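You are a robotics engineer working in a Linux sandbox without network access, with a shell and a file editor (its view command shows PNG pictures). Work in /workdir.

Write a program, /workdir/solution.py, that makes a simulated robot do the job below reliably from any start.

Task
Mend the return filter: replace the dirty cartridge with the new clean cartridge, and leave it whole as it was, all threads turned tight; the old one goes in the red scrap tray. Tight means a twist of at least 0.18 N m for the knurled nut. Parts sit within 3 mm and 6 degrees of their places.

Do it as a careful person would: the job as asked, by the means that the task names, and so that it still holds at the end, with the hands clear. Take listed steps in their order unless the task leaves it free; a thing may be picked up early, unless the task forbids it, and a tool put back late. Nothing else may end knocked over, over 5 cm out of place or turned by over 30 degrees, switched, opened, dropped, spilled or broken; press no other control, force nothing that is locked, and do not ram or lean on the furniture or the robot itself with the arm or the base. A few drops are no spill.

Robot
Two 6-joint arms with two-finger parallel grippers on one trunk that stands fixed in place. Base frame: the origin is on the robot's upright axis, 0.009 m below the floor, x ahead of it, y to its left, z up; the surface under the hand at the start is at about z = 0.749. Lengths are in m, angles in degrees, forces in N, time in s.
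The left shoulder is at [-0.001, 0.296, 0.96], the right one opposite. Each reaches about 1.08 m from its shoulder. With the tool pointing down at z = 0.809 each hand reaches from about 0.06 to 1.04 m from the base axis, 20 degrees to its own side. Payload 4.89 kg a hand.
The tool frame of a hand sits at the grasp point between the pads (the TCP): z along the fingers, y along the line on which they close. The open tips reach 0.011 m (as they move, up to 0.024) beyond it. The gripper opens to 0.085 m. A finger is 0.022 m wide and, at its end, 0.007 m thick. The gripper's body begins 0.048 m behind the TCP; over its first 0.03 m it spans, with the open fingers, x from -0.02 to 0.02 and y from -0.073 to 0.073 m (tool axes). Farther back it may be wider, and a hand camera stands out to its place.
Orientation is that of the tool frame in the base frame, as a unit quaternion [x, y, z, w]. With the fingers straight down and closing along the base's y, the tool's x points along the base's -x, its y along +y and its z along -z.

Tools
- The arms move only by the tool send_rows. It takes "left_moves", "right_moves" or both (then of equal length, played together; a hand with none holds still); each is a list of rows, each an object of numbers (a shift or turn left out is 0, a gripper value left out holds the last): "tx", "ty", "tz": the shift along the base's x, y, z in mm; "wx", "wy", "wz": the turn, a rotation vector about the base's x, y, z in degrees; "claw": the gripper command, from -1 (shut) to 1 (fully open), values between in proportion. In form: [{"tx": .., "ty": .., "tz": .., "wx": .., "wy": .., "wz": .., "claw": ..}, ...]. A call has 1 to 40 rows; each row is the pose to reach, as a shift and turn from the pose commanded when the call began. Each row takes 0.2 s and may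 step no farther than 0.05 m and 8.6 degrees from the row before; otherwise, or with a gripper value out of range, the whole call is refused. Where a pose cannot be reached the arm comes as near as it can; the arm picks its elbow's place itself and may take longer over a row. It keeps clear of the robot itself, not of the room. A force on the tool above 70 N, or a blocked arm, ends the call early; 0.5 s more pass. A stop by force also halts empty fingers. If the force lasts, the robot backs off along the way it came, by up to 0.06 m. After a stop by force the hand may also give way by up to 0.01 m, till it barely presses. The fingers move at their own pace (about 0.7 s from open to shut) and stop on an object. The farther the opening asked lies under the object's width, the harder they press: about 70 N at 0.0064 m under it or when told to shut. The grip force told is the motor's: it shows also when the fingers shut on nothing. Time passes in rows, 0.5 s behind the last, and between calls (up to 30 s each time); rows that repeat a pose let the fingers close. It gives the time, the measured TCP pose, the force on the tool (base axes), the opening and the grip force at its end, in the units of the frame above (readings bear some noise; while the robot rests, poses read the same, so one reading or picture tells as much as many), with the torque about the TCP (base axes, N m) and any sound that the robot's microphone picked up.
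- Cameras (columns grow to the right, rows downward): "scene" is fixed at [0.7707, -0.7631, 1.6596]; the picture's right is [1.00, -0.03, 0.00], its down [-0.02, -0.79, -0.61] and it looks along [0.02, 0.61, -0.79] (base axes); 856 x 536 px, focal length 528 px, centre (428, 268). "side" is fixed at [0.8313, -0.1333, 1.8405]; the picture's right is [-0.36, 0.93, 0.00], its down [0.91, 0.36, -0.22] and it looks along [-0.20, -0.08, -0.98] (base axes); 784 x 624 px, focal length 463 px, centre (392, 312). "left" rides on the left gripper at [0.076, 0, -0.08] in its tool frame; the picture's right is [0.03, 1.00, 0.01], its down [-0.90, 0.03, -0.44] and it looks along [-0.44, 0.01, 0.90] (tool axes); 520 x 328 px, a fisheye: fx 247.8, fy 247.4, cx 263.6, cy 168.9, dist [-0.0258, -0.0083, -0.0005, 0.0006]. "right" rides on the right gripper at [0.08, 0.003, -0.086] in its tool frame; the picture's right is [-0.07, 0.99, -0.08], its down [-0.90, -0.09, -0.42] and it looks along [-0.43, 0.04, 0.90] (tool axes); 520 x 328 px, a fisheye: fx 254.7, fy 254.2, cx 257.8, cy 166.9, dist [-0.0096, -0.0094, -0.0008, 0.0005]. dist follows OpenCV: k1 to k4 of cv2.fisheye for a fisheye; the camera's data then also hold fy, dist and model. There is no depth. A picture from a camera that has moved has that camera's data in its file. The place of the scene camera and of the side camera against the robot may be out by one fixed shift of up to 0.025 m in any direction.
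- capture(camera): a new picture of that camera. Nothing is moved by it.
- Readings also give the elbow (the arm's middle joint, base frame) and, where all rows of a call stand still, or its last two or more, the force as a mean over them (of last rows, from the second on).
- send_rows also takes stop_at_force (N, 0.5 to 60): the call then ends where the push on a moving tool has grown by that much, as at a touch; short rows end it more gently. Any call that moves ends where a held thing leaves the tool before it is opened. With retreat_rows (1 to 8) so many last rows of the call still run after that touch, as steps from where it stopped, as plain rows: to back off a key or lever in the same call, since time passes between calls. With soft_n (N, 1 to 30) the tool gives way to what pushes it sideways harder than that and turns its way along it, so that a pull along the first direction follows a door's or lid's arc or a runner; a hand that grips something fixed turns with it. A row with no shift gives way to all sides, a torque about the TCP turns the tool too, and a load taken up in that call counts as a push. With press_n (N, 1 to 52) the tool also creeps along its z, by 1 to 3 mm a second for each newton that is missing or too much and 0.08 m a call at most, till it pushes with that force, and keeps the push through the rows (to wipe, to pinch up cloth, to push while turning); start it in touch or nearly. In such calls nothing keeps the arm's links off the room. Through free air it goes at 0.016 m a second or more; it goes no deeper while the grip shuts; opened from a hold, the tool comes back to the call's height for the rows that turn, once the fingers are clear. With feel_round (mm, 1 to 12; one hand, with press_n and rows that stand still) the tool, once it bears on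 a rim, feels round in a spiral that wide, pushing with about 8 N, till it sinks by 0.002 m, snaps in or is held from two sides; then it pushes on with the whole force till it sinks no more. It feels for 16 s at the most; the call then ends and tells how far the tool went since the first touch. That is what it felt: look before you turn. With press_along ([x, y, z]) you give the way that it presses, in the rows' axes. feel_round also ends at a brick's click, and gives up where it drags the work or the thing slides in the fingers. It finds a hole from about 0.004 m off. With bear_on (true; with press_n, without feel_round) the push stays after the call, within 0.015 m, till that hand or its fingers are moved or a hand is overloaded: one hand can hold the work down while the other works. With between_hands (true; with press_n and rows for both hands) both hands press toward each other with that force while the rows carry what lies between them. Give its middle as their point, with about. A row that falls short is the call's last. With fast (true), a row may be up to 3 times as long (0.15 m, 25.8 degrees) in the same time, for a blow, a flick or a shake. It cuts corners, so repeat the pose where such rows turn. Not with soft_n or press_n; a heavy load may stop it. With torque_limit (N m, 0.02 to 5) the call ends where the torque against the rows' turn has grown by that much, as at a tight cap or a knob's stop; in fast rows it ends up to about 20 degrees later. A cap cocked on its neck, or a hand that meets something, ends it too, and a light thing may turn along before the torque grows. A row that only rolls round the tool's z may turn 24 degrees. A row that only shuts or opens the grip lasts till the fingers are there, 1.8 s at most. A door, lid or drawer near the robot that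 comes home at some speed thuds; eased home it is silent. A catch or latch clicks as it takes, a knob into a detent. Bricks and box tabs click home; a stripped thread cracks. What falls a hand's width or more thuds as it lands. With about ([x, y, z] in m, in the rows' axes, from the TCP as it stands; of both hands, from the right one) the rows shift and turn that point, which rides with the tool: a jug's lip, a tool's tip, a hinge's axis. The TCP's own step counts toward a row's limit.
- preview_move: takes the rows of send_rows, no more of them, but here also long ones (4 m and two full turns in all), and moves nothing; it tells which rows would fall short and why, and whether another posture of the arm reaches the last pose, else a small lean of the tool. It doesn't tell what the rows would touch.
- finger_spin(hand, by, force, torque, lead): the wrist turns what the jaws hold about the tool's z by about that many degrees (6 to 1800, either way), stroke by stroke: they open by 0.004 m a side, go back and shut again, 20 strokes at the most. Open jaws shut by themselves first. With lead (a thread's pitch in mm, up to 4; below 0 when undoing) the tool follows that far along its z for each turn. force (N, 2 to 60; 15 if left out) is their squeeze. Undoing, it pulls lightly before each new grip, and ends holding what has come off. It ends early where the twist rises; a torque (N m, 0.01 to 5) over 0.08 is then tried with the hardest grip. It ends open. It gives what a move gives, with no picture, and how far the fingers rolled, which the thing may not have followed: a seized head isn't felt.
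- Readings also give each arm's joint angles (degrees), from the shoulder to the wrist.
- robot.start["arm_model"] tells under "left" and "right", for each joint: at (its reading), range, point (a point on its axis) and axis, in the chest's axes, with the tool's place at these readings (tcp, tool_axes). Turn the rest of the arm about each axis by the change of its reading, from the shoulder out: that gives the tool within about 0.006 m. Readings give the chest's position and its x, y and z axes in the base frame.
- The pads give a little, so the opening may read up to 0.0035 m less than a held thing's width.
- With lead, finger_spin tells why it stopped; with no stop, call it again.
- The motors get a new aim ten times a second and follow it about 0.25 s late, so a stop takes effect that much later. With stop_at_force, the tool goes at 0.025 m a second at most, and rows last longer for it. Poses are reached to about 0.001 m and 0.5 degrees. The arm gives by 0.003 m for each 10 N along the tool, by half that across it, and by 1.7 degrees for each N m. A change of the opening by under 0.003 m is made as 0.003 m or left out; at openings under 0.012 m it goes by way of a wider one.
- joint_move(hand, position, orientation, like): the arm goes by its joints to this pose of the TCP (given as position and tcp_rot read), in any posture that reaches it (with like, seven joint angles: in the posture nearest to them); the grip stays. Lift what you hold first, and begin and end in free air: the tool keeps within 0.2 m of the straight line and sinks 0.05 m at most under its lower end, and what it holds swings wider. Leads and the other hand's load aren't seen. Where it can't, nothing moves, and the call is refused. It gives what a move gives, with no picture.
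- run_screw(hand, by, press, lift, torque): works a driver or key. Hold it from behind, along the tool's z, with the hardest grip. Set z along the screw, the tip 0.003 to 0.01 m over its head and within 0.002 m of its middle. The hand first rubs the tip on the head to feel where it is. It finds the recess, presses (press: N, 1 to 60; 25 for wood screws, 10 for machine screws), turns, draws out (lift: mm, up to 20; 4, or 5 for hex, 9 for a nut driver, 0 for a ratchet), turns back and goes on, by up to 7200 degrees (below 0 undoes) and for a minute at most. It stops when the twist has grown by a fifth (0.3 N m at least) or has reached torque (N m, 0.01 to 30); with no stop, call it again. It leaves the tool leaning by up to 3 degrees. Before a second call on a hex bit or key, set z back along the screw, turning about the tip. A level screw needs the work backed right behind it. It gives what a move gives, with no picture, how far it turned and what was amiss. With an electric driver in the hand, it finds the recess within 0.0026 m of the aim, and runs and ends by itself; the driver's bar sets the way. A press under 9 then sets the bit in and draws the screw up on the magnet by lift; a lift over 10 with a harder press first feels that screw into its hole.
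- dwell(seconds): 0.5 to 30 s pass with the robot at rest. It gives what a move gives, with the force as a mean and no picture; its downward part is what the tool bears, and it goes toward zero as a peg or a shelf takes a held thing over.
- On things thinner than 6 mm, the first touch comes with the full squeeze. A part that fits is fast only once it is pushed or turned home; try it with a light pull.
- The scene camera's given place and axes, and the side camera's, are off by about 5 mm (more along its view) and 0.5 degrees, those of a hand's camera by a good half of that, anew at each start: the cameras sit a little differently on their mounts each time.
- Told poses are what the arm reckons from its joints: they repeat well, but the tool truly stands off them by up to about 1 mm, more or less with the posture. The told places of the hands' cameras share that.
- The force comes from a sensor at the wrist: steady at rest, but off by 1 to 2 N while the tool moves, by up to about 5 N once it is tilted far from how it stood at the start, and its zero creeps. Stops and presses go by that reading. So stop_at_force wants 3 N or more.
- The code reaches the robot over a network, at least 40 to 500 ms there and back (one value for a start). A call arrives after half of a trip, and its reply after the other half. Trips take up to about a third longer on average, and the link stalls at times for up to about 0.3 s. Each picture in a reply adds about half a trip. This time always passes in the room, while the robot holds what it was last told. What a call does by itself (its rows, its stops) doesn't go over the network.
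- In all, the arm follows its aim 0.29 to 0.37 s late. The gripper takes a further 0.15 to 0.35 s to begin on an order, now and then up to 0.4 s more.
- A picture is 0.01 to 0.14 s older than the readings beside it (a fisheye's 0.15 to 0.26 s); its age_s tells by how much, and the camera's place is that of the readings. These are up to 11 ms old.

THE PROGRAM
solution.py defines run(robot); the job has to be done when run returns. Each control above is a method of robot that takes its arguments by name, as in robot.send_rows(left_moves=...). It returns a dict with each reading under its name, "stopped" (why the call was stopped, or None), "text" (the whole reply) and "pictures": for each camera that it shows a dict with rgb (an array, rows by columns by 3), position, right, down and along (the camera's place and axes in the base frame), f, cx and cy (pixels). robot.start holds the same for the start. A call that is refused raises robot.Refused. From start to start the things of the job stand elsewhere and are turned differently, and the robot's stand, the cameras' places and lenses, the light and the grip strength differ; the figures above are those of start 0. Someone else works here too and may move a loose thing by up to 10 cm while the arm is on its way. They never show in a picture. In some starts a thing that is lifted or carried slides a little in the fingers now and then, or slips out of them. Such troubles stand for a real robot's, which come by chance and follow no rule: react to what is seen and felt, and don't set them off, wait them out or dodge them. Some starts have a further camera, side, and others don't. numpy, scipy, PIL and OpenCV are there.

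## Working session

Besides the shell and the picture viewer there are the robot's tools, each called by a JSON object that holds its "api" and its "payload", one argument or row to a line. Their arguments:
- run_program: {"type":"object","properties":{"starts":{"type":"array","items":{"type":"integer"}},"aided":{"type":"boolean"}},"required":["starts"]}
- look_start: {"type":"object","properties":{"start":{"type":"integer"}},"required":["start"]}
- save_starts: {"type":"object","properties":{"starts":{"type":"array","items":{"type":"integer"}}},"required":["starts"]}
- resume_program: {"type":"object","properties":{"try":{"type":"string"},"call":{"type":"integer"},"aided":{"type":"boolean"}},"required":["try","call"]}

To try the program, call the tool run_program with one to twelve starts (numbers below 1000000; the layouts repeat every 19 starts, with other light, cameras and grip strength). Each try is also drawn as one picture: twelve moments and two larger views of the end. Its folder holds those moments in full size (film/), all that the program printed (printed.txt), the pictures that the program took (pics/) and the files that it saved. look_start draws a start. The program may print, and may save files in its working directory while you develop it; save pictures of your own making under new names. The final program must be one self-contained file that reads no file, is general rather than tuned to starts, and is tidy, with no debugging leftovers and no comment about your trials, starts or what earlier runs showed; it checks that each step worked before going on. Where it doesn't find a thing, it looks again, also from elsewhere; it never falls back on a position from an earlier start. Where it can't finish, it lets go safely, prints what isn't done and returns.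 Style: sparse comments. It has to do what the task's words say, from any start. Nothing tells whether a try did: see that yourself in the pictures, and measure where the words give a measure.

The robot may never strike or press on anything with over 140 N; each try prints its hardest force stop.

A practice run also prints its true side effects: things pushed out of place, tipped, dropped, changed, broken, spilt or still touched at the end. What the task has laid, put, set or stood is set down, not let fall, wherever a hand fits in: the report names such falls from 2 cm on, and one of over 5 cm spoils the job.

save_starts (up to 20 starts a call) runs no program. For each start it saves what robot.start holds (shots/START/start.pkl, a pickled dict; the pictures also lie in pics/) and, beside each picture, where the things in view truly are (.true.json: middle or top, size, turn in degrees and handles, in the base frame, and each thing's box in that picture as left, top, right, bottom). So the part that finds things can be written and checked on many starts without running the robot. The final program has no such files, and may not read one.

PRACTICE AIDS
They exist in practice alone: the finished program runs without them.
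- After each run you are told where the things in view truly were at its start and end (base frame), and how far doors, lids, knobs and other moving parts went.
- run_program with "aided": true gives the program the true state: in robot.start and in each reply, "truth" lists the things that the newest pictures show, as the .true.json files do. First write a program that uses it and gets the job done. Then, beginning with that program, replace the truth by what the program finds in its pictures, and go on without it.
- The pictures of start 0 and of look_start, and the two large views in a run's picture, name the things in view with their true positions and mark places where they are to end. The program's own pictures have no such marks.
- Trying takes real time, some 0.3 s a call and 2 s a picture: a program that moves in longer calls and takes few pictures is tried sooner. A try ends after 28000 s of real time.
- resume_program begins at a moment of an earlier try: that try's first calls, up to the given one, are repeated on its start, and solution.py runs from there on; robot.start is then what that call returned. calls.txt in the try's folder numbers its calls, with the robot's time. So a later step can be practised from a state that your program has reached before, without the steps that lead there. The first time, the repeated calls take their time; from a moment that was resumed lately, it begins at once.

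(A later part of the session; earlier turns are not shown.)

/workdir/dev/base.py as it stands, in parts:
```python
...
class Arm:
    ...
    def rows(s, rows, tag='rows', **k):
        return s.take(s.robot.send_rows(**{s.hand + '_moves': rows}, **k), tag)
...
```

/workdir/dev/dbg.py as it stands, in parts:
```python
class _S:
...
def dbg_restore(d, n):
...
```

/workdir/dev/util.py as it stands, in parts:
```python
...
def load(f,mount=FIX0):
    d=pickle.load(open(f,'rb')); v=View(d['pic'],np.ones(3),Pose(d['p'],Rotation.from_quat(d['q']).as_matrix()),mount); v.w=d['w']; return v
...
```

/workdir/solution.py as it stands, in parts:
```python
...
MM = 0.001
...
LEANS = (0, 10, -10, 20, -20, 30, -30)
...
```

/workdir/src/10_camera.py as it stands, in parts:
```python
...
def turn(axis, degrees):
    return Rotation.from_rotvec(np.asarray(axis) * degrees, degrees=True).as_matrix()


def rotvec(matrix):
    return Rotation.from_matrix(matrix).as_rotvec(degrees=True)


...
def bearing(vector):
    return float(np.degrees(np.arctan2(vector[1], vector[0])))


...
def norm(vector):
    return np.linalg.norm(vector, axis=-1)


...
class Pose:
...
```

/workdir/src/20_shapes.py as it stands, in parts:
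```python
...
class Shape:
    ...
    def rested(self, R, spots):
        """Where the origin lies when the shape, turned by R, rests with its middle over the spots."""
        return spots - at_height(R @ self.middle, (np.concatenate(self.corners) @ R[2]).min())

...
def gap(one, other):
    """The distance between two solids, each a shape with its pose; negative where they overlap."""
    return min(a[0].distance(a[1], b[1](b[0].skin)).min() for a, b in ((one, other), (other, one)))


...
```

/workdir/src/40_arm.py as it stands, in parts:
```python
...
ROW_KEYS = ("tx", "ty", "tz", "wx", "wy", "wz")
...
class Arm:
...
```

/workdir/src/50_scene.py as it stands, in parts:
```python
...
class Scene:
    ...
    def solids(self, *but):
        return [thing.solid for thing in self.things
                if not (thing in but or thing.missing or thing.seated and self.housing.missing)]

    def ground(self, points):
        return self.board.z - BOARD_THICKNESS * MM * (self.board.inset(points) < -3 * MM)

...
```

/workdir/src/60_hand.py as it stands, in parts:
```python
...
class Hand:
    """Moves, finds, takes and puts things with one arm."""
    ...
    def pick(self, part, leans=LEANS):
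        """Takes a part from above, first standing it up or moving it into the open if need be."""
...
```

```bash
        why, hold = self.spin_nut(nut, (0, 1.5, 3, 3, 3, 3), by=-1800, lead=-PITCH)
        if "come off" not in why:
            self.hand.let_go(nut)
            raise nut.lost("did not come off")
        width = self.hand.measures(nut)[0]
        self.hand.take(nut, hold, width - 2.5 * MM, width + 2.5 * MM)
        self.hand.park()
        self.hand.regard(nut)

    def lay_aside(self, part):
        on_filter = gap(part.solid, self.scene.housing.solid) < 0.03 and part.middle[2] > self.scene.board.z + 0.045
        if part.seated or on_filter:
            self.hand.pick(part)
            self.hand.park()
            self.hand.regard(part)

    def tray_places(self, part, hold):
        """Poses of the part in the tray that the arm reaches with this hold, each with its cost."""
        tray, places = self.scene.tray, []
        play = np.r_[tray.shape.prisms[0][0].max(0) - part.shape.radius - 0.02, 0]
        for x, y, yaw in product((0, -1, 1), (0, -1, 1), range(0, 360, 15)):
            pose = Pose(tray.pose([x, y, 0] * play + Z * TRAY_FLOOR * MM), turn(Z, yaw))
            tool = pose * hold.inverse()
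            if self.arm.linkage.reaches(tool.shifted(Z * 0.05), 10):
                places.append((self.hand.risk(tool) + 0.004 * np.hypot(x, y), pose))
        return sorted((place for place in places if place[0] < np.inf), key=lambda place: place[0])

    def scrap(self, part):
        hand, costs = self.hand, {}
        if self.scene.in_tray(part):
            return
        for lean in range(-45, 46, 5):
            for cost, _ in self.tray_places(part, hand.top_grip(part, 0, lean).inverse())[:1]:
                costs[lean] = cost + 0.0002 * abs(lean)
        if not costs:
            raise Failed("the tray is out of reach")
        hand.pick(part, sorted(costs, key=costs.get))
        places = self.tray_places(part, hand.hold)
        if not places:
            raise Setback("the tray cannot be reached with this hold")
        hand.expect(self.scene.tray, hand.hover(places[0][1], 0.045))
        hand.set_down(places[0][1])
        hand.regard(part)

    def seat_yaw(self, part, yaws, roll=0.0):
        """Of the yaws at which the held part may go on its seat, the one that rolls the wrist nearest to `roll`."""
        def misfit(yaw):
            posture = self.arm.linkage.solve(self.hand.tool_for((self.scene.housing.pose * part.seat).turned(yaw)))
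            return abs(posture[1] - roll) if posture else np.inf

        return min(yaws, key=misfit)

    def fit(self, part):
        if not part.seated:
            self.hand.pick(part)
            self.hand.insert(self.seat_yaw(part, range(0, 360, 15)) if part.kind == "cartridge" else 0.0)
            part.seated = True
            self.hand.let_go(part)
        self.hand.regard(part)

    def start_thread(self, nut):
        """Turns the held nut onto its stud and tries it with a light pull."""
        arm = self.arm
        hanging = arm.force[2]
        self.hand.insert(self.seat_yaw(nut, range(0, 360, 10), ROLL0))
        self.hand.check(arm.send([arm.row(spin=-Z * angle) for angle in range(0, 221, 10)], press_n=4))
        for _ in range(4):
            arm.send([arm.row(Z * 1.5 * MM)] * 3)
            dbg("pull", arm.tool.p, hanging - arm.force[2])  #dbg
            self.hand.check()
            if hanging - arm.force[2] > 3:
                arm.send([arm.row(-Z * 1.5 * MM)] * 2)
                nut.seated = True
                return self.hand.let_go(nut)
        self.hand.move(arm.tool.shifted(Z * 0.01))
        raise Setback(f"the {nut.name} did not catch its thread")

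    def screw_on(self, nut):
        if not nut.seated:
            self.hand.pick(nut, (0,))
            self.start_thread(nut)
        why, _ = self.spin_nut(nut, (3, 1, 0, 0, 0, 0), by=1800, lead=PITCH, torque=TIGHT)
        self.hand.move(self.arm.tool.backed(0.05))
        self.hand.regard(nut)
        if "torque asked" not in why:
            raise Setback(f"the {nut.name} did not get tight")
        if nut.rise > 4.5 * MM:
            self.unscrew(nut)
            raise Setback(f"the {nut.name} jammed above its seat")


STEPS = [(Job.unscrew, "near nut"), (Job.unscrew, "far nut"), (Job.lay_aside, "cover"), (Job.lay_aside, "bypass valve"),
         (Job.scrap, "dirty cartridge"), (Job.fit, "clean cartridge"), (Job.fit, "bypass valve"), (Job.fit, "cover"),
         (Job.screw_on, "near nut"), (Job.screw_on, "far nut")]


def stand_clear(hand):
    """Puts down whatever is still held and lifts the hand away."""
    with suppress(Failed, Setback):
        if hand.held:
            hand.park()
    with suppress(Setback):
        if hand.held:
            hand.arm.feel(Z * (hand.scene.board.z - hand.arm.tool.p[2]))
            hand.let_go(hand.held)
        hand.arm.move(Pose(at_height(hand.arm.tool.p, hand.scene.board.z + 0.3), hand.arm.tool.R))


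def run(robot):
    hand, steps = None, list(STEPS)
    try:
        arm, scene, views = get_ready(robot)
        hand = Hand(arm, scene)
        job = Job(hand)
        dbg_job(job)  #dbg
        while steps:
            step, name = steps[0]
            dbg("=====", step.__name__, name)  #dbg
            job.attempt(step, scene[name], views)
            steps, views = steps[1:], ()
    except (Failed, Setback) as why:
        undone = ", ".join(f"{step.__name__.replace('_', ' ')} the {name}" for step, name in steps)
        print(f"Stopped: {why}. Not done: {undone}.")
    if hand:
        stand_clear(hand)
E
cd dev && python3 - <<'E'
from sub import sub
sub('10','from functools','from contextlib import suppress\nfrom functools')
sub('55','''def ready_arm(robot):
    """Chooses the arm nearer to the filter and draws the other back; gives it with the filter's rough place."""
    arms = [Arm(robot, hand) for hand in ("right", "left")]
    pictures = robot.start["pictures"]

    def views():
        yield from (View(pictures[name]) for name in ("scene", "side") if name in pictures)
        for arm in arms:
            arm.withdraw(BENCH_Z)
        yield View(robot.capture(camera="scene")["pictures"]["scene"])
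        for arm in arms:
            for across in (0.0, 0.6, 1.2):
                arm.move(Pose([0.55, across * arm.linkage.base[1], BENCH_Z + LOOKOUT], DOWN))
                yield arm.look()
            arm.withdraw(BENCH_Z)

    for view in views():
        guess = spot_housing(view, BENCH_Z)
        if guess is not None:
            worker, idle = sorted(arms, key=lambda arm: norm(guess - arm.linkage.base))
            idle.withdraw(BENCH_Z)
            return worker, guess
    raise Failed("the filter was not found")
''','''def wide_views(robot, arms):
    pictures = robot.start["pictures"]
    yield from (View(pictures[name]) for name in ("scene", "side") if name in pictures)
    for arm in arms:
        arm.withdraw(BENCH_Z)
    yield View(robot.capture(camera="scene")["pictures"]["scene"])
    for arm in arms:
        for across in (0.0, 0.6, 1.2):
            arm.move(Pose([0.55, across * arm.linkage.base[1], BENCH_Z + LOOKOUT], DOWN))
            yield arm.look()
        arm.withdraw(BENCH_Z)
''')
sub('55','''            return Scene(Board(high, housing.p), housing, size), high[::-1]
    raise Failed("the filter could not be measured")''','''            return Scene(Board(high, housing.p), housing, size), high[-1:]
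    raise Failed("the filter could not be measured")


def get_ready(robot):
    """Finds the filter, draws the farther arm back and surveys the work with the nearer one."""
    arms = [Arm(robot, hand) for hand in ("right", "left")]
    for view in wide_views(robot, arms):
        guess = spot_housing(view, BENCH_Z)
        if guess is not None:
            worker, idle = sorted(arms, key=lambda arm: norm(guess - arm.linkage.base))
            idle.withdraw(BENCH_Z)
            try:
                return worker, *survey(worker, guess)
            except Failed as why:
                print(f"Looking again: {why}.")
    raise Failed("the filter was not found")''')
E
cat > t10.py <<'E'
from util import *
start,calls=read_log('runs/013_start2')
for h in ('right','left'):
    L=Linkage(start,h)
    for yaw in (-90,0,90): print(h,yaw,L.solve(Pose([.7,-.1,.85],pointing(yaw)))[:2])
print(L.hand,L.knuckle)
E
python3 t10.py
```

```text
right -90 (np.float64(81.94086960338363), np.float64(-105.74929975622304))
right 0 (np.float64(81.94086960338363), np.float64(-15.74929975622304))
right 90 (np.float64(81.94086960338363), np.float64(74.25070024377695))
left -90 (np.float64(54.60107915768484), np.float64(-60.25185148100636))
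left 0 (np.float64(54.60107915768484), np.float64(29.74814851899363))
left 90 (np.float64(54.60107915768484), np.float64(119.74814851899363))
0.2420302334493928 0.09999017999999998
```

```bash
cd /workdir && sed -i 's/range(0, 360, 10), ROLL0)/range(0, 360, 10), 80)/' src/70_job.py && cd dev && cat > t11.py <<'E'
from util import *
from util import _S
import time
class Fake:
    class Refused(Exception): pass
    def __init__(s,start): s.start=start; s.r=dict(start); s.w=0.03
    def send_rows(s,**k):
        h='left' if 'left_moves' in k else 'right'; rows=k[h+'_moves']; prev=np.zeros(6)
        assert len(rows)<=40
        for r in rows:
            v=np.array([r[x] for x in ROW_KEYS]); assert norm(v[:3]-prev[:3])<50
            d=norm(rotvec(turn(v[3:],1)@turn(prev[3:],1).T)); assert d<8.6 or 'press_n' in k,d
            prev=v
        r=dict(s.r); r[h+'_position']=np.array(r[h+'_position'])+v[:3]*MM
        r[h+'_tcp_rot']=Rotation.from_matrix(turn(v[3:],1)@Rotation.from_quat(r[h+'_tcp_rot']).as_matrix()).as_quat()
        if 'claw' in rows[-1]: r[h+'_gripper_width']=max((rows[-1]['claw']+1)/2*.085,s.w)
        r['stopped']=None; r['text']=''; s.r=r; _S.n+=1; return r
def setup(d,n):
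    st,scene=dbg_restore(d,n); start=pickle.load(open(d+'/log.pkl','rb')); f=Fake(start)
    arm=Arm(f,st['hand']); arm.look=lambda:None; hand=Hand(arm,scene)
    hand.regard=lambda p:None; hand.regard_held=lambda v:None; hand.expect=lambda t,v:None
    def find(p,views=()): p.missing=False
    hand.find=find
    rr=hand.reach_round
    def r2(part,grip,width): f.w=width; return rr(part,grip,width)
    hand.reach_round=r2
    return hand,scene
if __name__=='__main__':
    rng=np.random.default_rng(int(sys.argv[1]))
    for d,n in (('runs/013_start2',114),('runs/013_start11',124),('runs/013_start4',113)):
      ns=sorted(int(f.split('state')[1][:-4]) for f in glob.glob(d+'/state*')); n=ns[5]
      for name,tilt in (('near nut',180),('near nut',90),('bypass valve',101),('bypass valve',54),('bypass valve',180),('clean cartridge',90),('cover',95)):
        hand,scene=setup(d,n); p=scene[name]
        while True:
            R=turn(Z,rng.uniform(0,360))@turn(X,tilt); uv=[rng.uniform(-.15,.25),rng.uniform(-.1,.25),0]; spot=scene.housing.pose(uv); spot[2]=scene.ground(spot)
            if abs(uv[0])<.07 and abs(uv[1])<.05: spot[2]+=.0107
            p.pose=Pose(p.shape.rested(R,spot),R)
            if min(gap(p.solid,o) for o in scene.solids(p))>-0.0005: break
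        print('==',d,name,tilt,np.round(uv,3),round(bearing(R[:,2]))); t0=time.time(); _S.n=0
        try: hand.pick(p,(0,) if p.kind=='nut' else LEANS)
        except (Failed,Setback) as e: print('FAILED',e)
        print('time',round(time.time()-t0,1))
E
timeout 550 python3 t11.py 0 2>&1 | grep -v take | cut -c1-200
```

```text
== runs/013_start2 near nut 180 [-0.042 -0.086  0.   ] 139
#0 regrasp 180 90
#1    text ['']
#2    text ['']
#3    text ['']
#3 round near nut [1.9e-14 1.4e-14 -1.4e-14] (array([31.0326, 17.9167, -0.    ]), 120.00000000000001)
#4    text ['']
#5    text ['']
#6    text ['']
#7    text ['']
#8    text ['']
#8 lowered near nut [0 0 -8] (array([-54.1667,  -0.    ,   0.    ]), 90.00000000000003)
#9    text ['']
#10    text ['']
#10 regrasp 90 45
#11    text ['']
#12    text ['']
#13    text ['']
#14    text ['']
#14 round near nut [2.6e-14 9.6e-30 9.5e-15] (array([-20.,  -0.,   0.]), 90.00000000000003)
#15    text ['']
#16    text ['']
FAILED there is no room to put the near nut down
time 2.0
== runs/013_start2 near nut 90 [0.175 0.219 0.   ] -84
time 0.0
== runs/013_start2 bypass valve 101 [0.142 0.09  0.   ] 128
#0 regrasp 101 54
#1    text ['']
#2    text ['']
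#3    text ['']
#3 round bypass valve [1.9e-14 1.7e-14 1e-14] (array([-21.6855, -17.1809,   0.    ]), 128.38887927618475)
#4    text ['']
#5    text ['']
#6    text ['']
#7    text ['']
#8    text ['']
#9    text ['']
#9 lowered bypass valve [0 0 -8] (array([-19.1265,  -2.8206,   0.    ]), -81.61112072381525)
#10    text ['']
#11    text ['']
#11 regrasp 54 0
#12    text ['']
#13    text ['']
#14    text ['']
#15    text ['']
#15 round bypass valve [0 0 0] (array([13.3556,  1.9695, -0.    ]), 98.38887927618475)
#16    text ['']
#17    text ['']
#18    text ['']
#19    text ['']
#20    text ['']
#21    text ['']
#21 lowered bypass valve [0 0 -8] (array([-31.7445, -25.1503,   0.    ]), 128.38887927618475)
#22    text ['']
#23    text ['']
#24    text ['']
#25    text ['']
#26    text ['']
#26 round bypass valve [0 0 0] (array([-0.,  0.,  0.]), -21.61112072381524)
#27    text ['']
#28    text ['']
time 1.5
== runs/013_start2 bypass valve 54 [ 0.176 -0.099  0.   ] -113
#0 regrasp 54 0
#1    text ['']
#2    text ['']
#3    text ['']
#3 round bypass valve [0 0 0] (array([14.687 , -6.3477,  0.    ]), -113.37392743640346)
#4    text ['']
#5    text ['']
#6    text ['']
#7    text ['']
#8    text ['']
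#9    text ['']
#9 lowered bypass valve [0 0 -8] (array([-30.4968, -22.6704,   0.    ]), -53.37392743640348)
#10    text ['']
#11    text ['']
#12    text ['']
#13    text ['']
#14    text ['']
#14 round bypass valve [0 0 0] (array([ 0., -0.,  0.]), -23.373927436403452)
#15    text ['']
#16    text ['']
time 0.7
== runs/013_start2 bypass valve 180 [-0.137  0.155  0.   ] -141
#0 regrasp 180 101
#1    text ['']
#2    text ['']
#3    text ['']
#3 round bypass valve [-1.8e-14 -5.4e-15 8.8e-15] (array([-25.1141,  -6.7293,   0.    ]), -74.99999999999999)
#4    text ['']
#5    text ['']
#6    text ['']
#7    text ['']
#8    text ['']
#8 lowered bypass valve [0 0 -8] (array([51.1941, 13.7174, -0.    ]), -74.99999999999999)
#9    text ['']
#10    text ['']
#10 regrasp 101 54
#11    text ['']
#12    text ['']
#13    text ['']
#14    text ['']
#14 round bypass valve [0 0 0] (array([-17.7086,  -4.745 ,   0.    ]), 105.00000000000003)
#15    text ['']
#16    text ['']
#17    text ['']
#18    text ['']
#19    text ['']
#19 lowered bypass valve [0 0 -8] (array([27.6899,  7.4195, -0.    ]), 105.00000000000003)
#20    text ['']
#21    text ['']
#21 regrasp 54 0
#22    text ['']
#23    text ['']
#24    text ['']
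#24 round bypass valve [-6.4e-15 -1.8e-15 -1.8e-15] (array([-15.4548,  -4.1411,   0.    ]), 105.00000000000001)
#25    text ['']
#26    text ['']
#27    text ['']
#28    text ['']
#29    text ['']
#29 lowered bypass valve [0 0 -8] (array([36.7052,  9.8351, -0.    ]), 105.00000000000001)
#30    text ['']
#31    text ['']
#32    text ['']
#33    text ['']
#34    text ['']
#35    text ['']
#35 round bypass valve [0 0 0] (array([-0., -0.,  0.]), -38.665539571524924)
#36    text ['']
#37    text ['']
time 1.6
== runs/013_start2 clean cartridge 90 [0.195 0.09  0.   ] -27
#0 regrasp 90 90
#1    text ['']
#2    text ['']
#3    text ['']
#3 round clean cartridge [0 0 0] (array([ -9.3816, -18.6014,   0.    ]), -26.763976583078758)
#4    text ['']
#5    text ['']
#6    text ['']
#7    text ['']
#8    text ['']
#8 lowered clean cartridge [0 0 -8] (array([-18.6014,   9.3816,   0.    ]), -116.76397658307873)
#9    text ['']
#10    text ['']
#10 regrasp 90 8.538e-07
#11    text ['']
#12    text ['']
#13    text ['']
#14    text ['']
#14 round clean cartridge [0 0 0] (array([ 28.1254, -14.185 ,   0.    ]), 63.23602341692128)
#15    text ['']
#16    text ['']
#17    text ['']
#18    text ['']
#19    text ['']
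#19 lowered clean cartridge [0 0 -8] (array([-48.9306, -32.0632,   0.    ]), 123.2360234169213)
#20    text ['']
#21    text ['']
#22    text ['']
#23    text ['']
#24    text ['']
#25    text ['']
#25 round clean cartridge [0 0 0] (array([ 0., -0.,  0.]), -41.763976583078744)
#26    text ['']
#27    text ['']
time 1.3
== runs/013_start2 cover 95 [ 0.019 -0.09   0.   ] 18
#0 regrasp 95 95
#1    text ['']
#2    text ['']
#3    text ['']
#3 round cover [0 0 0] (array([-4.1485, 12.8468,  0.    ]), 17.89628059345853)
#4    text ['']
#5    text ['']
#6    text ['']
#7    text ['']
#8    text ['']
#9    text ['']
#9 lowered cover [0 0 -8] (array([ -2.8307, -13.1999,   0.    ]), 167.89628059345853)
#10    text ['']
#11    text ['']
#11 regrasp 95 0
#12    text ['']
#13    text ['']
#14    text ['']
#15    text ['']
#15 round cover [0 0 0] (array([ -7.1292, -33.2442,   0.    ]), -12.10371940654146)
#16    text ['']
#17    text ['']
FAILED there is no room to put the cover down
time 2.1
== runs/013_start11 near nut 180 [0.003 0.249 0.   ] 132
#0 regrasp 180 90
#1    text ['']
#2    text ['']
#3    text ['']
#3 round near nut [1e-14 2e-14 1.7e-14] (array([41.3657, 41.3657, -0.    ]), -45.00000000000003)
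#4    text ['']
#5    text ['']
#6    text ['']
#7    text ['']
#8    text ['']
#8 lowered near nut [0 0 -8] (array([-30.4267,  -8.1528,   0.    ]), -75.00000000000001)
#9    text ['']
#10    text ['']
#10 regrasp 90 45
#11    text ['']
#12    text ['']
#13    text ['']
#14    text ['']
#14 round near nut [0 0 0] (array([-9.9812, -2.6745,  0.    ]), 105.00000000000001)
#15    text ['']
#16    text ['']
#17    text ['']
#18    text ['']
#19    text ['']
#19 lowered near nut [0 0 -8] (array([-53.4479, -14.3213,   0.    ]), 105.00000000000001)
#20    text ['']
#21    text ['']
#21 regrasp 45 1.207e-06
#22    text ['']
#23    text ['']
#24    text ['']
#24 round near nut [2.6e-14 7.2e-15 4.8e-15] (array([-9.9812, -2.6745,  0.    ]), 105.00000000000001)
#25    text ['']
#26    text ['']
#27    text ['']
#28    text ['']
#29    text ['']
#29 lowered near nut [0 0 -8] (array([-53.4479, -14.3213,   0.    ]), 105.00000000000001)
#30    text ['']
#31    text ['']
#32    text ['']
#33    text ['']
#34    text ['']
#34 round near nut [0 0 0] (array([-0., -0.,  0.]), 3.4613598667486)
#35    text ['']
#36    text ['']
time 2.0
== runs/013_start11 near nut 90 [0.06  0.009 0.   ] 170
time 0.1
== runs/013_start11 bypass valve 101 [0.206 0.227 0.   ] 85
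#0 regrasp 101 101
#1    text ['']
#2    text ['']
#3    text ['']
#3 round bypass valve [1.2e-14 -1.2e-15 7.1e-15] (array([30.5453, -2.7257,  0.    ]), -95.09927082055592)
#4    text ['']
#5    text ['']
#6    text ['']
#7    text ['']
#8    text ['']
#8 lowered bypass valve [0 0 -8] (array([ 25.0901, -17.6332,   0.    ]), -125.09927082055593)
#9    text ['']
#10    text ['']
#10 regrasp 101 54
#11    text ['']
#12    text ['']
#13    text ['']
#13 round bypass valve [5.6e-15 -4e-15 8.6e-16] (array([ 7.0907, -4.9833,  0.    ]), -125.09927082055593)
#14    text ['']
#15    text ['']
#16    text ['']
#17    text ['']
#18    text ['']
#19    text ['']
#19 lowered bypass valve [0 0 -8] (array([-32.008 , -45.5441,   0.    ]), 144.90072917944408)
#20    text ['']
#21    text ['']
#21 regrasp 54 0
#22    text ['']
#23    text ['']
#24    text ['']
#24 round bypass valve [0 0 0] (array([ 3.0666,  4.3635, -0.    ]), 144.90072917944408)
#25    text ['']
#26    text ['']
#27    text ['']
#28    text ['']
#29    text ['']
#29 lowered bypass valve [0 0 -8] (array([-27.9831, -39.817 ,   0.    ]), 144.90072917944408)
#30    text ['']
#31    text ['']
#32    text ['']
#33    text ['']
#34    text ['']
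#35    text ['']
#35 round bypass valve [0 0 0] (array([ 0., -0.,  0.]), -5.099270820555907)
#36    text ['']
#37    text ['']
time 1.7
== runs/013_start11 bypass valve 54 [-0.059  0.118  0.   ] -130
time 0.1
== runs/013_start11 bypass valve 180 [0.183 0.175 0.   ] -60
#0 regrasp 180 101
#1    text ['']
#2    text ['']
#3    text ['']
#3 round bypass valve [-3.7e-15 4.9e-15 -3.2e-15] (array([ 28.9914, -28.9914,   0.    ]), -135.0)
#4    text ['']
#5    text ['']
#6    text ['']
#7    text ['']
#8    text ['']
#9    text ['']
#9 lowered bypass valve [0 0 -8] (array([ -9.8351, -36.7052,   0.    ]), -15.000000000000021)
#10    text ['']
#11    text ['']
#11 regrasp 101 54
#12    text ['']
#13    text ['']
#14    text ['']
#15    text ['']
#15 round bypass valve [0 0 0] (array([ 0.1725,  0.644 , -0.    ]), 165.0)
#16    text ['']
#17    text ['']
#18    text ['']
#19    text ['']
#20    text ['']
#20 lowered bypass valve [0 0 -8] (array([-11.9919, -44.7546,   0.    ]), 165.0)
#21    text ['']
#22    text ['']
#22 regrasp 54 0
#23    text ['']
#24    text ['']
#25    text ['']
#25 round bypass valve [0 0 0] (array([-0.7333, -2.7368,  0.    ]), 165.0)
#26    text ['']
#27    text ['']
#28    text ['']
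#29    text ['']
#30    text ['']
#30 lowered bypass valve [0 0 -8] (array([-40.1872, -40.1872,   0.    ]), 135.0)
#31    text ['']
#32    text ['']
#33    text ['']
#34    text ['']
#35    text ['']
#36    text ['']
#36 round bypass valve [0 0 0] (array([ 0., -0.,  0.]), 29.754476310341435)
#37    text ['']
#38    text ['']
time 2.3
== runs/013_start11 clean cartridge 90 [ 0.201 -0.08   0.   ] -4
#0 regrasp 90 90
#1    text ['']
#2    text ['']
#3    text ['']
#3 round clean cartridge [0 0 0] (array([-0.2447, -3.6585,  0.    ]), -3.8270005225372192)
#4    text ['']
#5    text ['']
#6    text ['']
#7    text ['']
#8    text ['']
#8 lowered clean cartridge [0 0 -8] (array([-3.2907, -1.6173,  0.    ]), -63.827000522537205)
#9    text ['']
#10    text ['']
#10 regrasp 90 0
#11    text ['']
#12    text ['']
#13    text ['']
#14    text ['']
#14 round clean cartridge [-2.3e-14 -1.2e-14 1.1e-14] (array([22.4367, 11.0271, -0.    ]), 116.17299947746278)
#15    text ['']
#16    text ['']
#17    text ['']
#18    text ['']
#19    text ['']
#19 lowered clean cartridge [0 0 -8] (array([-58.3353, -28.6704,   0.    ]), 116.17299947746281)
#20    text ['']
#21    text ['']
#22    text ['']
#23    text ['']
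#24    text ['']
#24 round clean cartridge [0 0 0] (array([ 0., -0.,  0.]), -3.82700052253724)
#25    text ['']
#26    text ['']
time 1.0
== runs/013_start11 cover 95 [-0.031  0.135  0.   ] 119
#0 regrasp 95 95
#1    text ['']
#2    text ['']
#3    text ['']
#3 round cover [0 0 0] (array([ 3.2094,  1.7731, -0.    ]), 118.91965895526621)
#4    text ['']
#5    text ['']
#6    text ['']
#7    text ['']
#8    text ['']
#8 lowered cover [0 0 -8] (array([ 3.2094,  1.7731, -0.    ]), 118.91965895526621)
#9    text ['']
#10    text ['']
#10 regrasp 95 0
#11    text ['']
#12    text ['']
#13    text ['']
#14    text ['']
#15    text ['']
#15 round cover [4.5e-14 3e-14 -3.1e-14] (array([-29.7602, -16.4418,   0.    ]), -61.08034104473378)
#16    text ['']
#17    text ['']
#18    text ['']
#19    text ['']
#20    text ['']
#20 lowered cover [0 0 -8] (array([ 52.2431, -31.4906,   0.    ]), -121.08034104473376)
#21    text ['']
#22    text ['']
#23    text ['']
#24    text ['']
#25    text ['']
#25 round cover [0 0 0] (array([-0., -0.,  0.]), 28.9196589552662)
#26    text ['']
#27    text ['']
time 1.3
== runs/013_start4 near nut 180 [0.227 0.028 0.   ] -18
#0 regrasp 180 180
#1    text ['']
#2    text ['']
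#3    text ['']
#3 round near nut [0 0 0] (array([-1.8333, -3.1754,  0.    ]), -30.000000000000036)
#4    text ['']
#5    text ['']
#6    text ['']
#7    text ['']
#8    text ['']
#9    text ['']
#9 lowered near nut [0 0 -8] (array([-1.8333, -3.1754,  0.    ]), -30.000000000000036)
#10    text ['']
#11    text ['']
#11 regrasp 180 90
#12    text ['']
#13    text ['']
#14    text ['']
#14 round near nut [0 0 0] (array([30.4267, -8.1528,  0.    ]), 75.00000000000001)
#15    text ['']
#16    text ['']
#17    text ['']
#18    text ['']
#19    text ['']
#20    text ['']
#20 lowered near nut [0 0 -8] (array([ 56.5067, -15.1409,   0.    ]), -105.00000000000001)
#21    text ['']
#22    text ['']
#22 regrasp 90 0
#23    text ['']
#24    text ['']
#25    text ['']
#25 round near nut [1.2e-14 -3.6e-15 -5.7e-15] (array([-24.1481,   6.4705,   0.    ]), -105.00000000000001)
#26    text ['']
#27    text ['']
#28    text ['']
#29    text ['']
#30    text ['']
#30 lowered near nut [0 0 -8] (array([ 62.7852, -16.8232,   0.    ]), -105.00000000000001)
#31    text ['']
#32    text ['']
#33    text ['']
#34    text ['']
#35    text ['']
#35 round near nut [0 0 0] (array([-0., -0.,  0.]), 3.1744401714431603)
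#36    text ['']
#37    text ['']
time 3.4
== runs/013_start4 near nut 90 [0.102 0.225 0.   ] -52
#0 regrasp 90 0
#1    text ['']
#2    text ['']
#3    text ['']
#3 round near nut [-3.7e-14 -3.4e-14 2.3e-14] (array([24.8297, 19.3839, -0.    ]), 127.97830064528264)
#4    text ['']
#5    text ['']
#6    text ['']
#7    text ['']
#8    text ['']
#9    text ['']
#10    text ['']
#10 lowered near nut [0 0 -8] (array([ 54.232, -21.935,   0.   ]), -112.0216993547174)
#11    text ['']
#12    text ['']
#13    text ['']
#14    text ['']
#15    text ['']
#15 round near nut [0 0 0] (array([ 0., -0.,  0.]), 7.978300645282607)
#16    text ['']
#17    text ['']
time 1.2
== runs/013_start4 bypass valve 101 [0.232 0.075 0.   ] 69
#0 regrasp 101 54
#1    text ['']
#2    text ['']
#3    text ['']
#3 round bypass valve [0 0 0] (array([-0.6204,  0.2439,  0.    ]), -111.46422430231777)
#4    text ['']
#5    text ['']
#6    text ['']
#7    text ['']
#8    text ['']
#9    text ['']
#9 lowered bypass valve [0 0 -8] (array([ 28.8658, -36.2428,   0.    ]), -141.46422430231777)
#10    text ['']
#11    text ['']
#11 regrasp 54 0
#12    text ['']
#13    text ['']
#14    text ['']
#15    text ['']
#15 round bypass valve [0 0 0] (array([-9.9681, 12.5155,  0.    ]), 38.53577569768223)
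#16    text ['']
#17    text ['']
#18    text ['']
#19    text ['']
#20    text ['']
#20 lowered bypass valve [0 0 -8] (array([-13.905 , -35.3646,   0.    ]), -21.46422430231776)
#21    text ['']
#22    text ['']
#23    text ['']
#24    text ['']
#25    text ['']
#25 round bypass valve [0 0 0] (array([ 0.,  0., -0.]), 8.53577569768226)
#26    text ['']
#27    text ['']
time 1.4
== runs/013_start4 bypass valve 54 [0.098 0.248 0.   ] 63
#0 regrasp 54 54
#1    text ['']
#2    text ['']
#3    text ['']
#3 round bypass valve [0 0 0] (array([ 42.651 , -21.6546,   0.    ]), -116.91769505433281)
#4    text ['']
#5    text ['']
#6    text ['']
#7    text ['']
#8    text ['']
#9    text ['']
#9 lowered bypass valve [0 0 -8] (array([ 26.1095, -40.0789,   0.    ]), -146.91769505433282)
#10    text ['']
#11    text ['']
#11 regrasp 54 0
#12    text ['']
#13    text ['']
#14    text ['']
#15    text ['']
#16    text ['']
#16 round bypass valve [-1.5e-14 2.3e-14 -4.2e-15] (array([-8.7335, 13.4062,  0.    ]), 33.0823049456672)
#17    text ['']
#18    text ['']
#19    text ['']
#20    text ['']
#21    text ['']
#21 lowered bypass valve [0 0 -8] (array([-17.203, -33.883,   0.   ]), -26.917695054332793)
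#22    text ['']
#23    text ['']
#24    text ['']
#25    text ['']
#26    text ['']
#26 round bypass valve [0 0 0] (array([ 0.,  0., -0.]), 3.0823049456672216)
#27    text ['']
#28    text ['']
time 1.2
== runs/013_start4 bypass valve 180 [0.034 0.165 0.   ] -108
#0 regrasp 180 101
#1    text ['']
#2    text ['']
#3    text ['']
#3 round bypass valve [2.3e-14 -1.4e-14 -7.4e-15] (array([15.5885, -9.    ,  0.    ]), 59.999999999999986)
#4    text ['']
#5    text ['']
#6    text ['']
#7    text ['']
#8    text ['']
#9    text ['']
#9 lowered bypass valve [0 0 -8] (array([-61.,  -0.,   0.]), 89.99999999999999)
#10    text ['']
#11    text ['']
#11 regrasp 101 54
#12    text ['']
#13    text ['']
#14    text ['']
#15    text ['']
#15 round bypass valve [2.5e-14 5.8e-30 1.3e-14] (array([27.6667,  0.    , -0.    ]), -89.99999999999999)
#16    text ['']
#17    text ['']
#18    text ['']
#19    text ['']
#20    text ['']
#20 lowered bypass valve [0 0 -8] (array([-9.6667, 16.7432,  0.    ]), -149.99999999999997)
#21    text ['']
#22    text ['']
#22 regrasp 54 0
#23    text ['']
#24    text ['']
#25    text ['']
#25 round bypass valve [9.2e-15 -2.4e-14 1e-14] (array([ 24.3333, -42.1466,   0.    ]), -149.99999999999994)
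#26    text ['']
#27    text ['']
#28    text ['']
#29    text ['']
#30    text ['']
#31    text ['']
#32    text ['']
#32 lowered bypass valve [0 0 -8] (array([ 2.6667,  4.6188, -0.    ]), 150.00000000000006)
#33    text ['']
#34    text ['']
#35    text ['']
#36    text ['']
#37    text ['']
#37 round bypass valve [0 0 0] (array([-0., -0.,  0.]), -11.619722977595488)
#38    text ['']
#39    text ['']
time 2.5
== runs/013_start4 clean cartridge 90 [0.062 0.175 0.   ] 89
#0 regrasp 90 90
#1    text ['']
#2    text ['']
#2 round clean cartridge [2.6e-14 -4.5e-16 -9.9e-15] (array([20.8306, -0.3374,  0.    ]), 89.07217037554284)
#3    text ['']
#4    text ['']
#5    text ['']
#6    text ['']
#7    text ['']
#8    text ['']
#9    text ['']
#9 lowered clean cartridge [0 0 -8] (array([-10.1231,  18.2085,   0.    ]), -150.9278296244572)
#10    text ['']
#11    text ['']
#11 regrasp 90 0
#12    text ['']
#13    text ['']
#14    text ['']
#14 round clean cartridge [7.9e-15 -2.4e-14 1.1e-14] (array([ 26.3202, -47.3421,   0.    ]), -150.9278296244572)
#15    text ['']
#16    text ['']
#17    text ['']
#18    text ['']
#19    text ['']
#20    text ['']
#21    text ['']
#21 lowered clean cartridge [0 0 -8] (array([35.8286, -0.5802,  0.    ]), 89.07217037554284)
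#22    text ['']
#23    text ['']
#24    text ['']
#25    text ['']
#26    text ['']
#27    text ['']
#27 round clean cartridge [0 0 0] (array([-0., -0.,  0.]), -0.927829624457178)
#28    text ['']
#29    text ['']
time 3.1
== runs/013_start4 cover 95 [0.144 0.149 0.   ] 59
#0 regrasp 95 95
#1    text ['']
#2    text ['']
#3    text ['']
#3 round cover [0 0 0] (array([ 3.152 , -1.8733,  0.    ]), 59.276105768041496)
#4    text ['']
#5    text ['']
#6    text ['']
#7    text ['']
#8    text ['']
#9    text ['']
#10    text ['']
#10 lowered cover [0 0 -8] (array([-3.152 ,  1.8733,  0.    ]), -120.72389423195851)
#11    text ['']
#12    text ['']
#12 regrasp 95 0
#13    text ['']
#14    text ['']
#15    text ['']
#16    text ['']
#16 round cover [0 0 0] (array([ 52.438, -31.165,   0.   ]), -120.72389423195851)
#17    text ['']
#18    text ['']
#19    text ['']
#20    text ['']
#21    text ['']
#22    text ['']
#23    text ['']
#23 lowered cover [0 0 -8] (array([29.6573, 16.6266, -0.    ]), 119.27610576804149)
#24    text ['']
#25    text ['']
#26    text ['']
#27    text ['']
#28    text ['']
#28 round cover [0 0 0] (array([ 0., -0.,  0.]), 29.276105768041475)
#29    text ['']
#30    text ['']
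time 2.3
```

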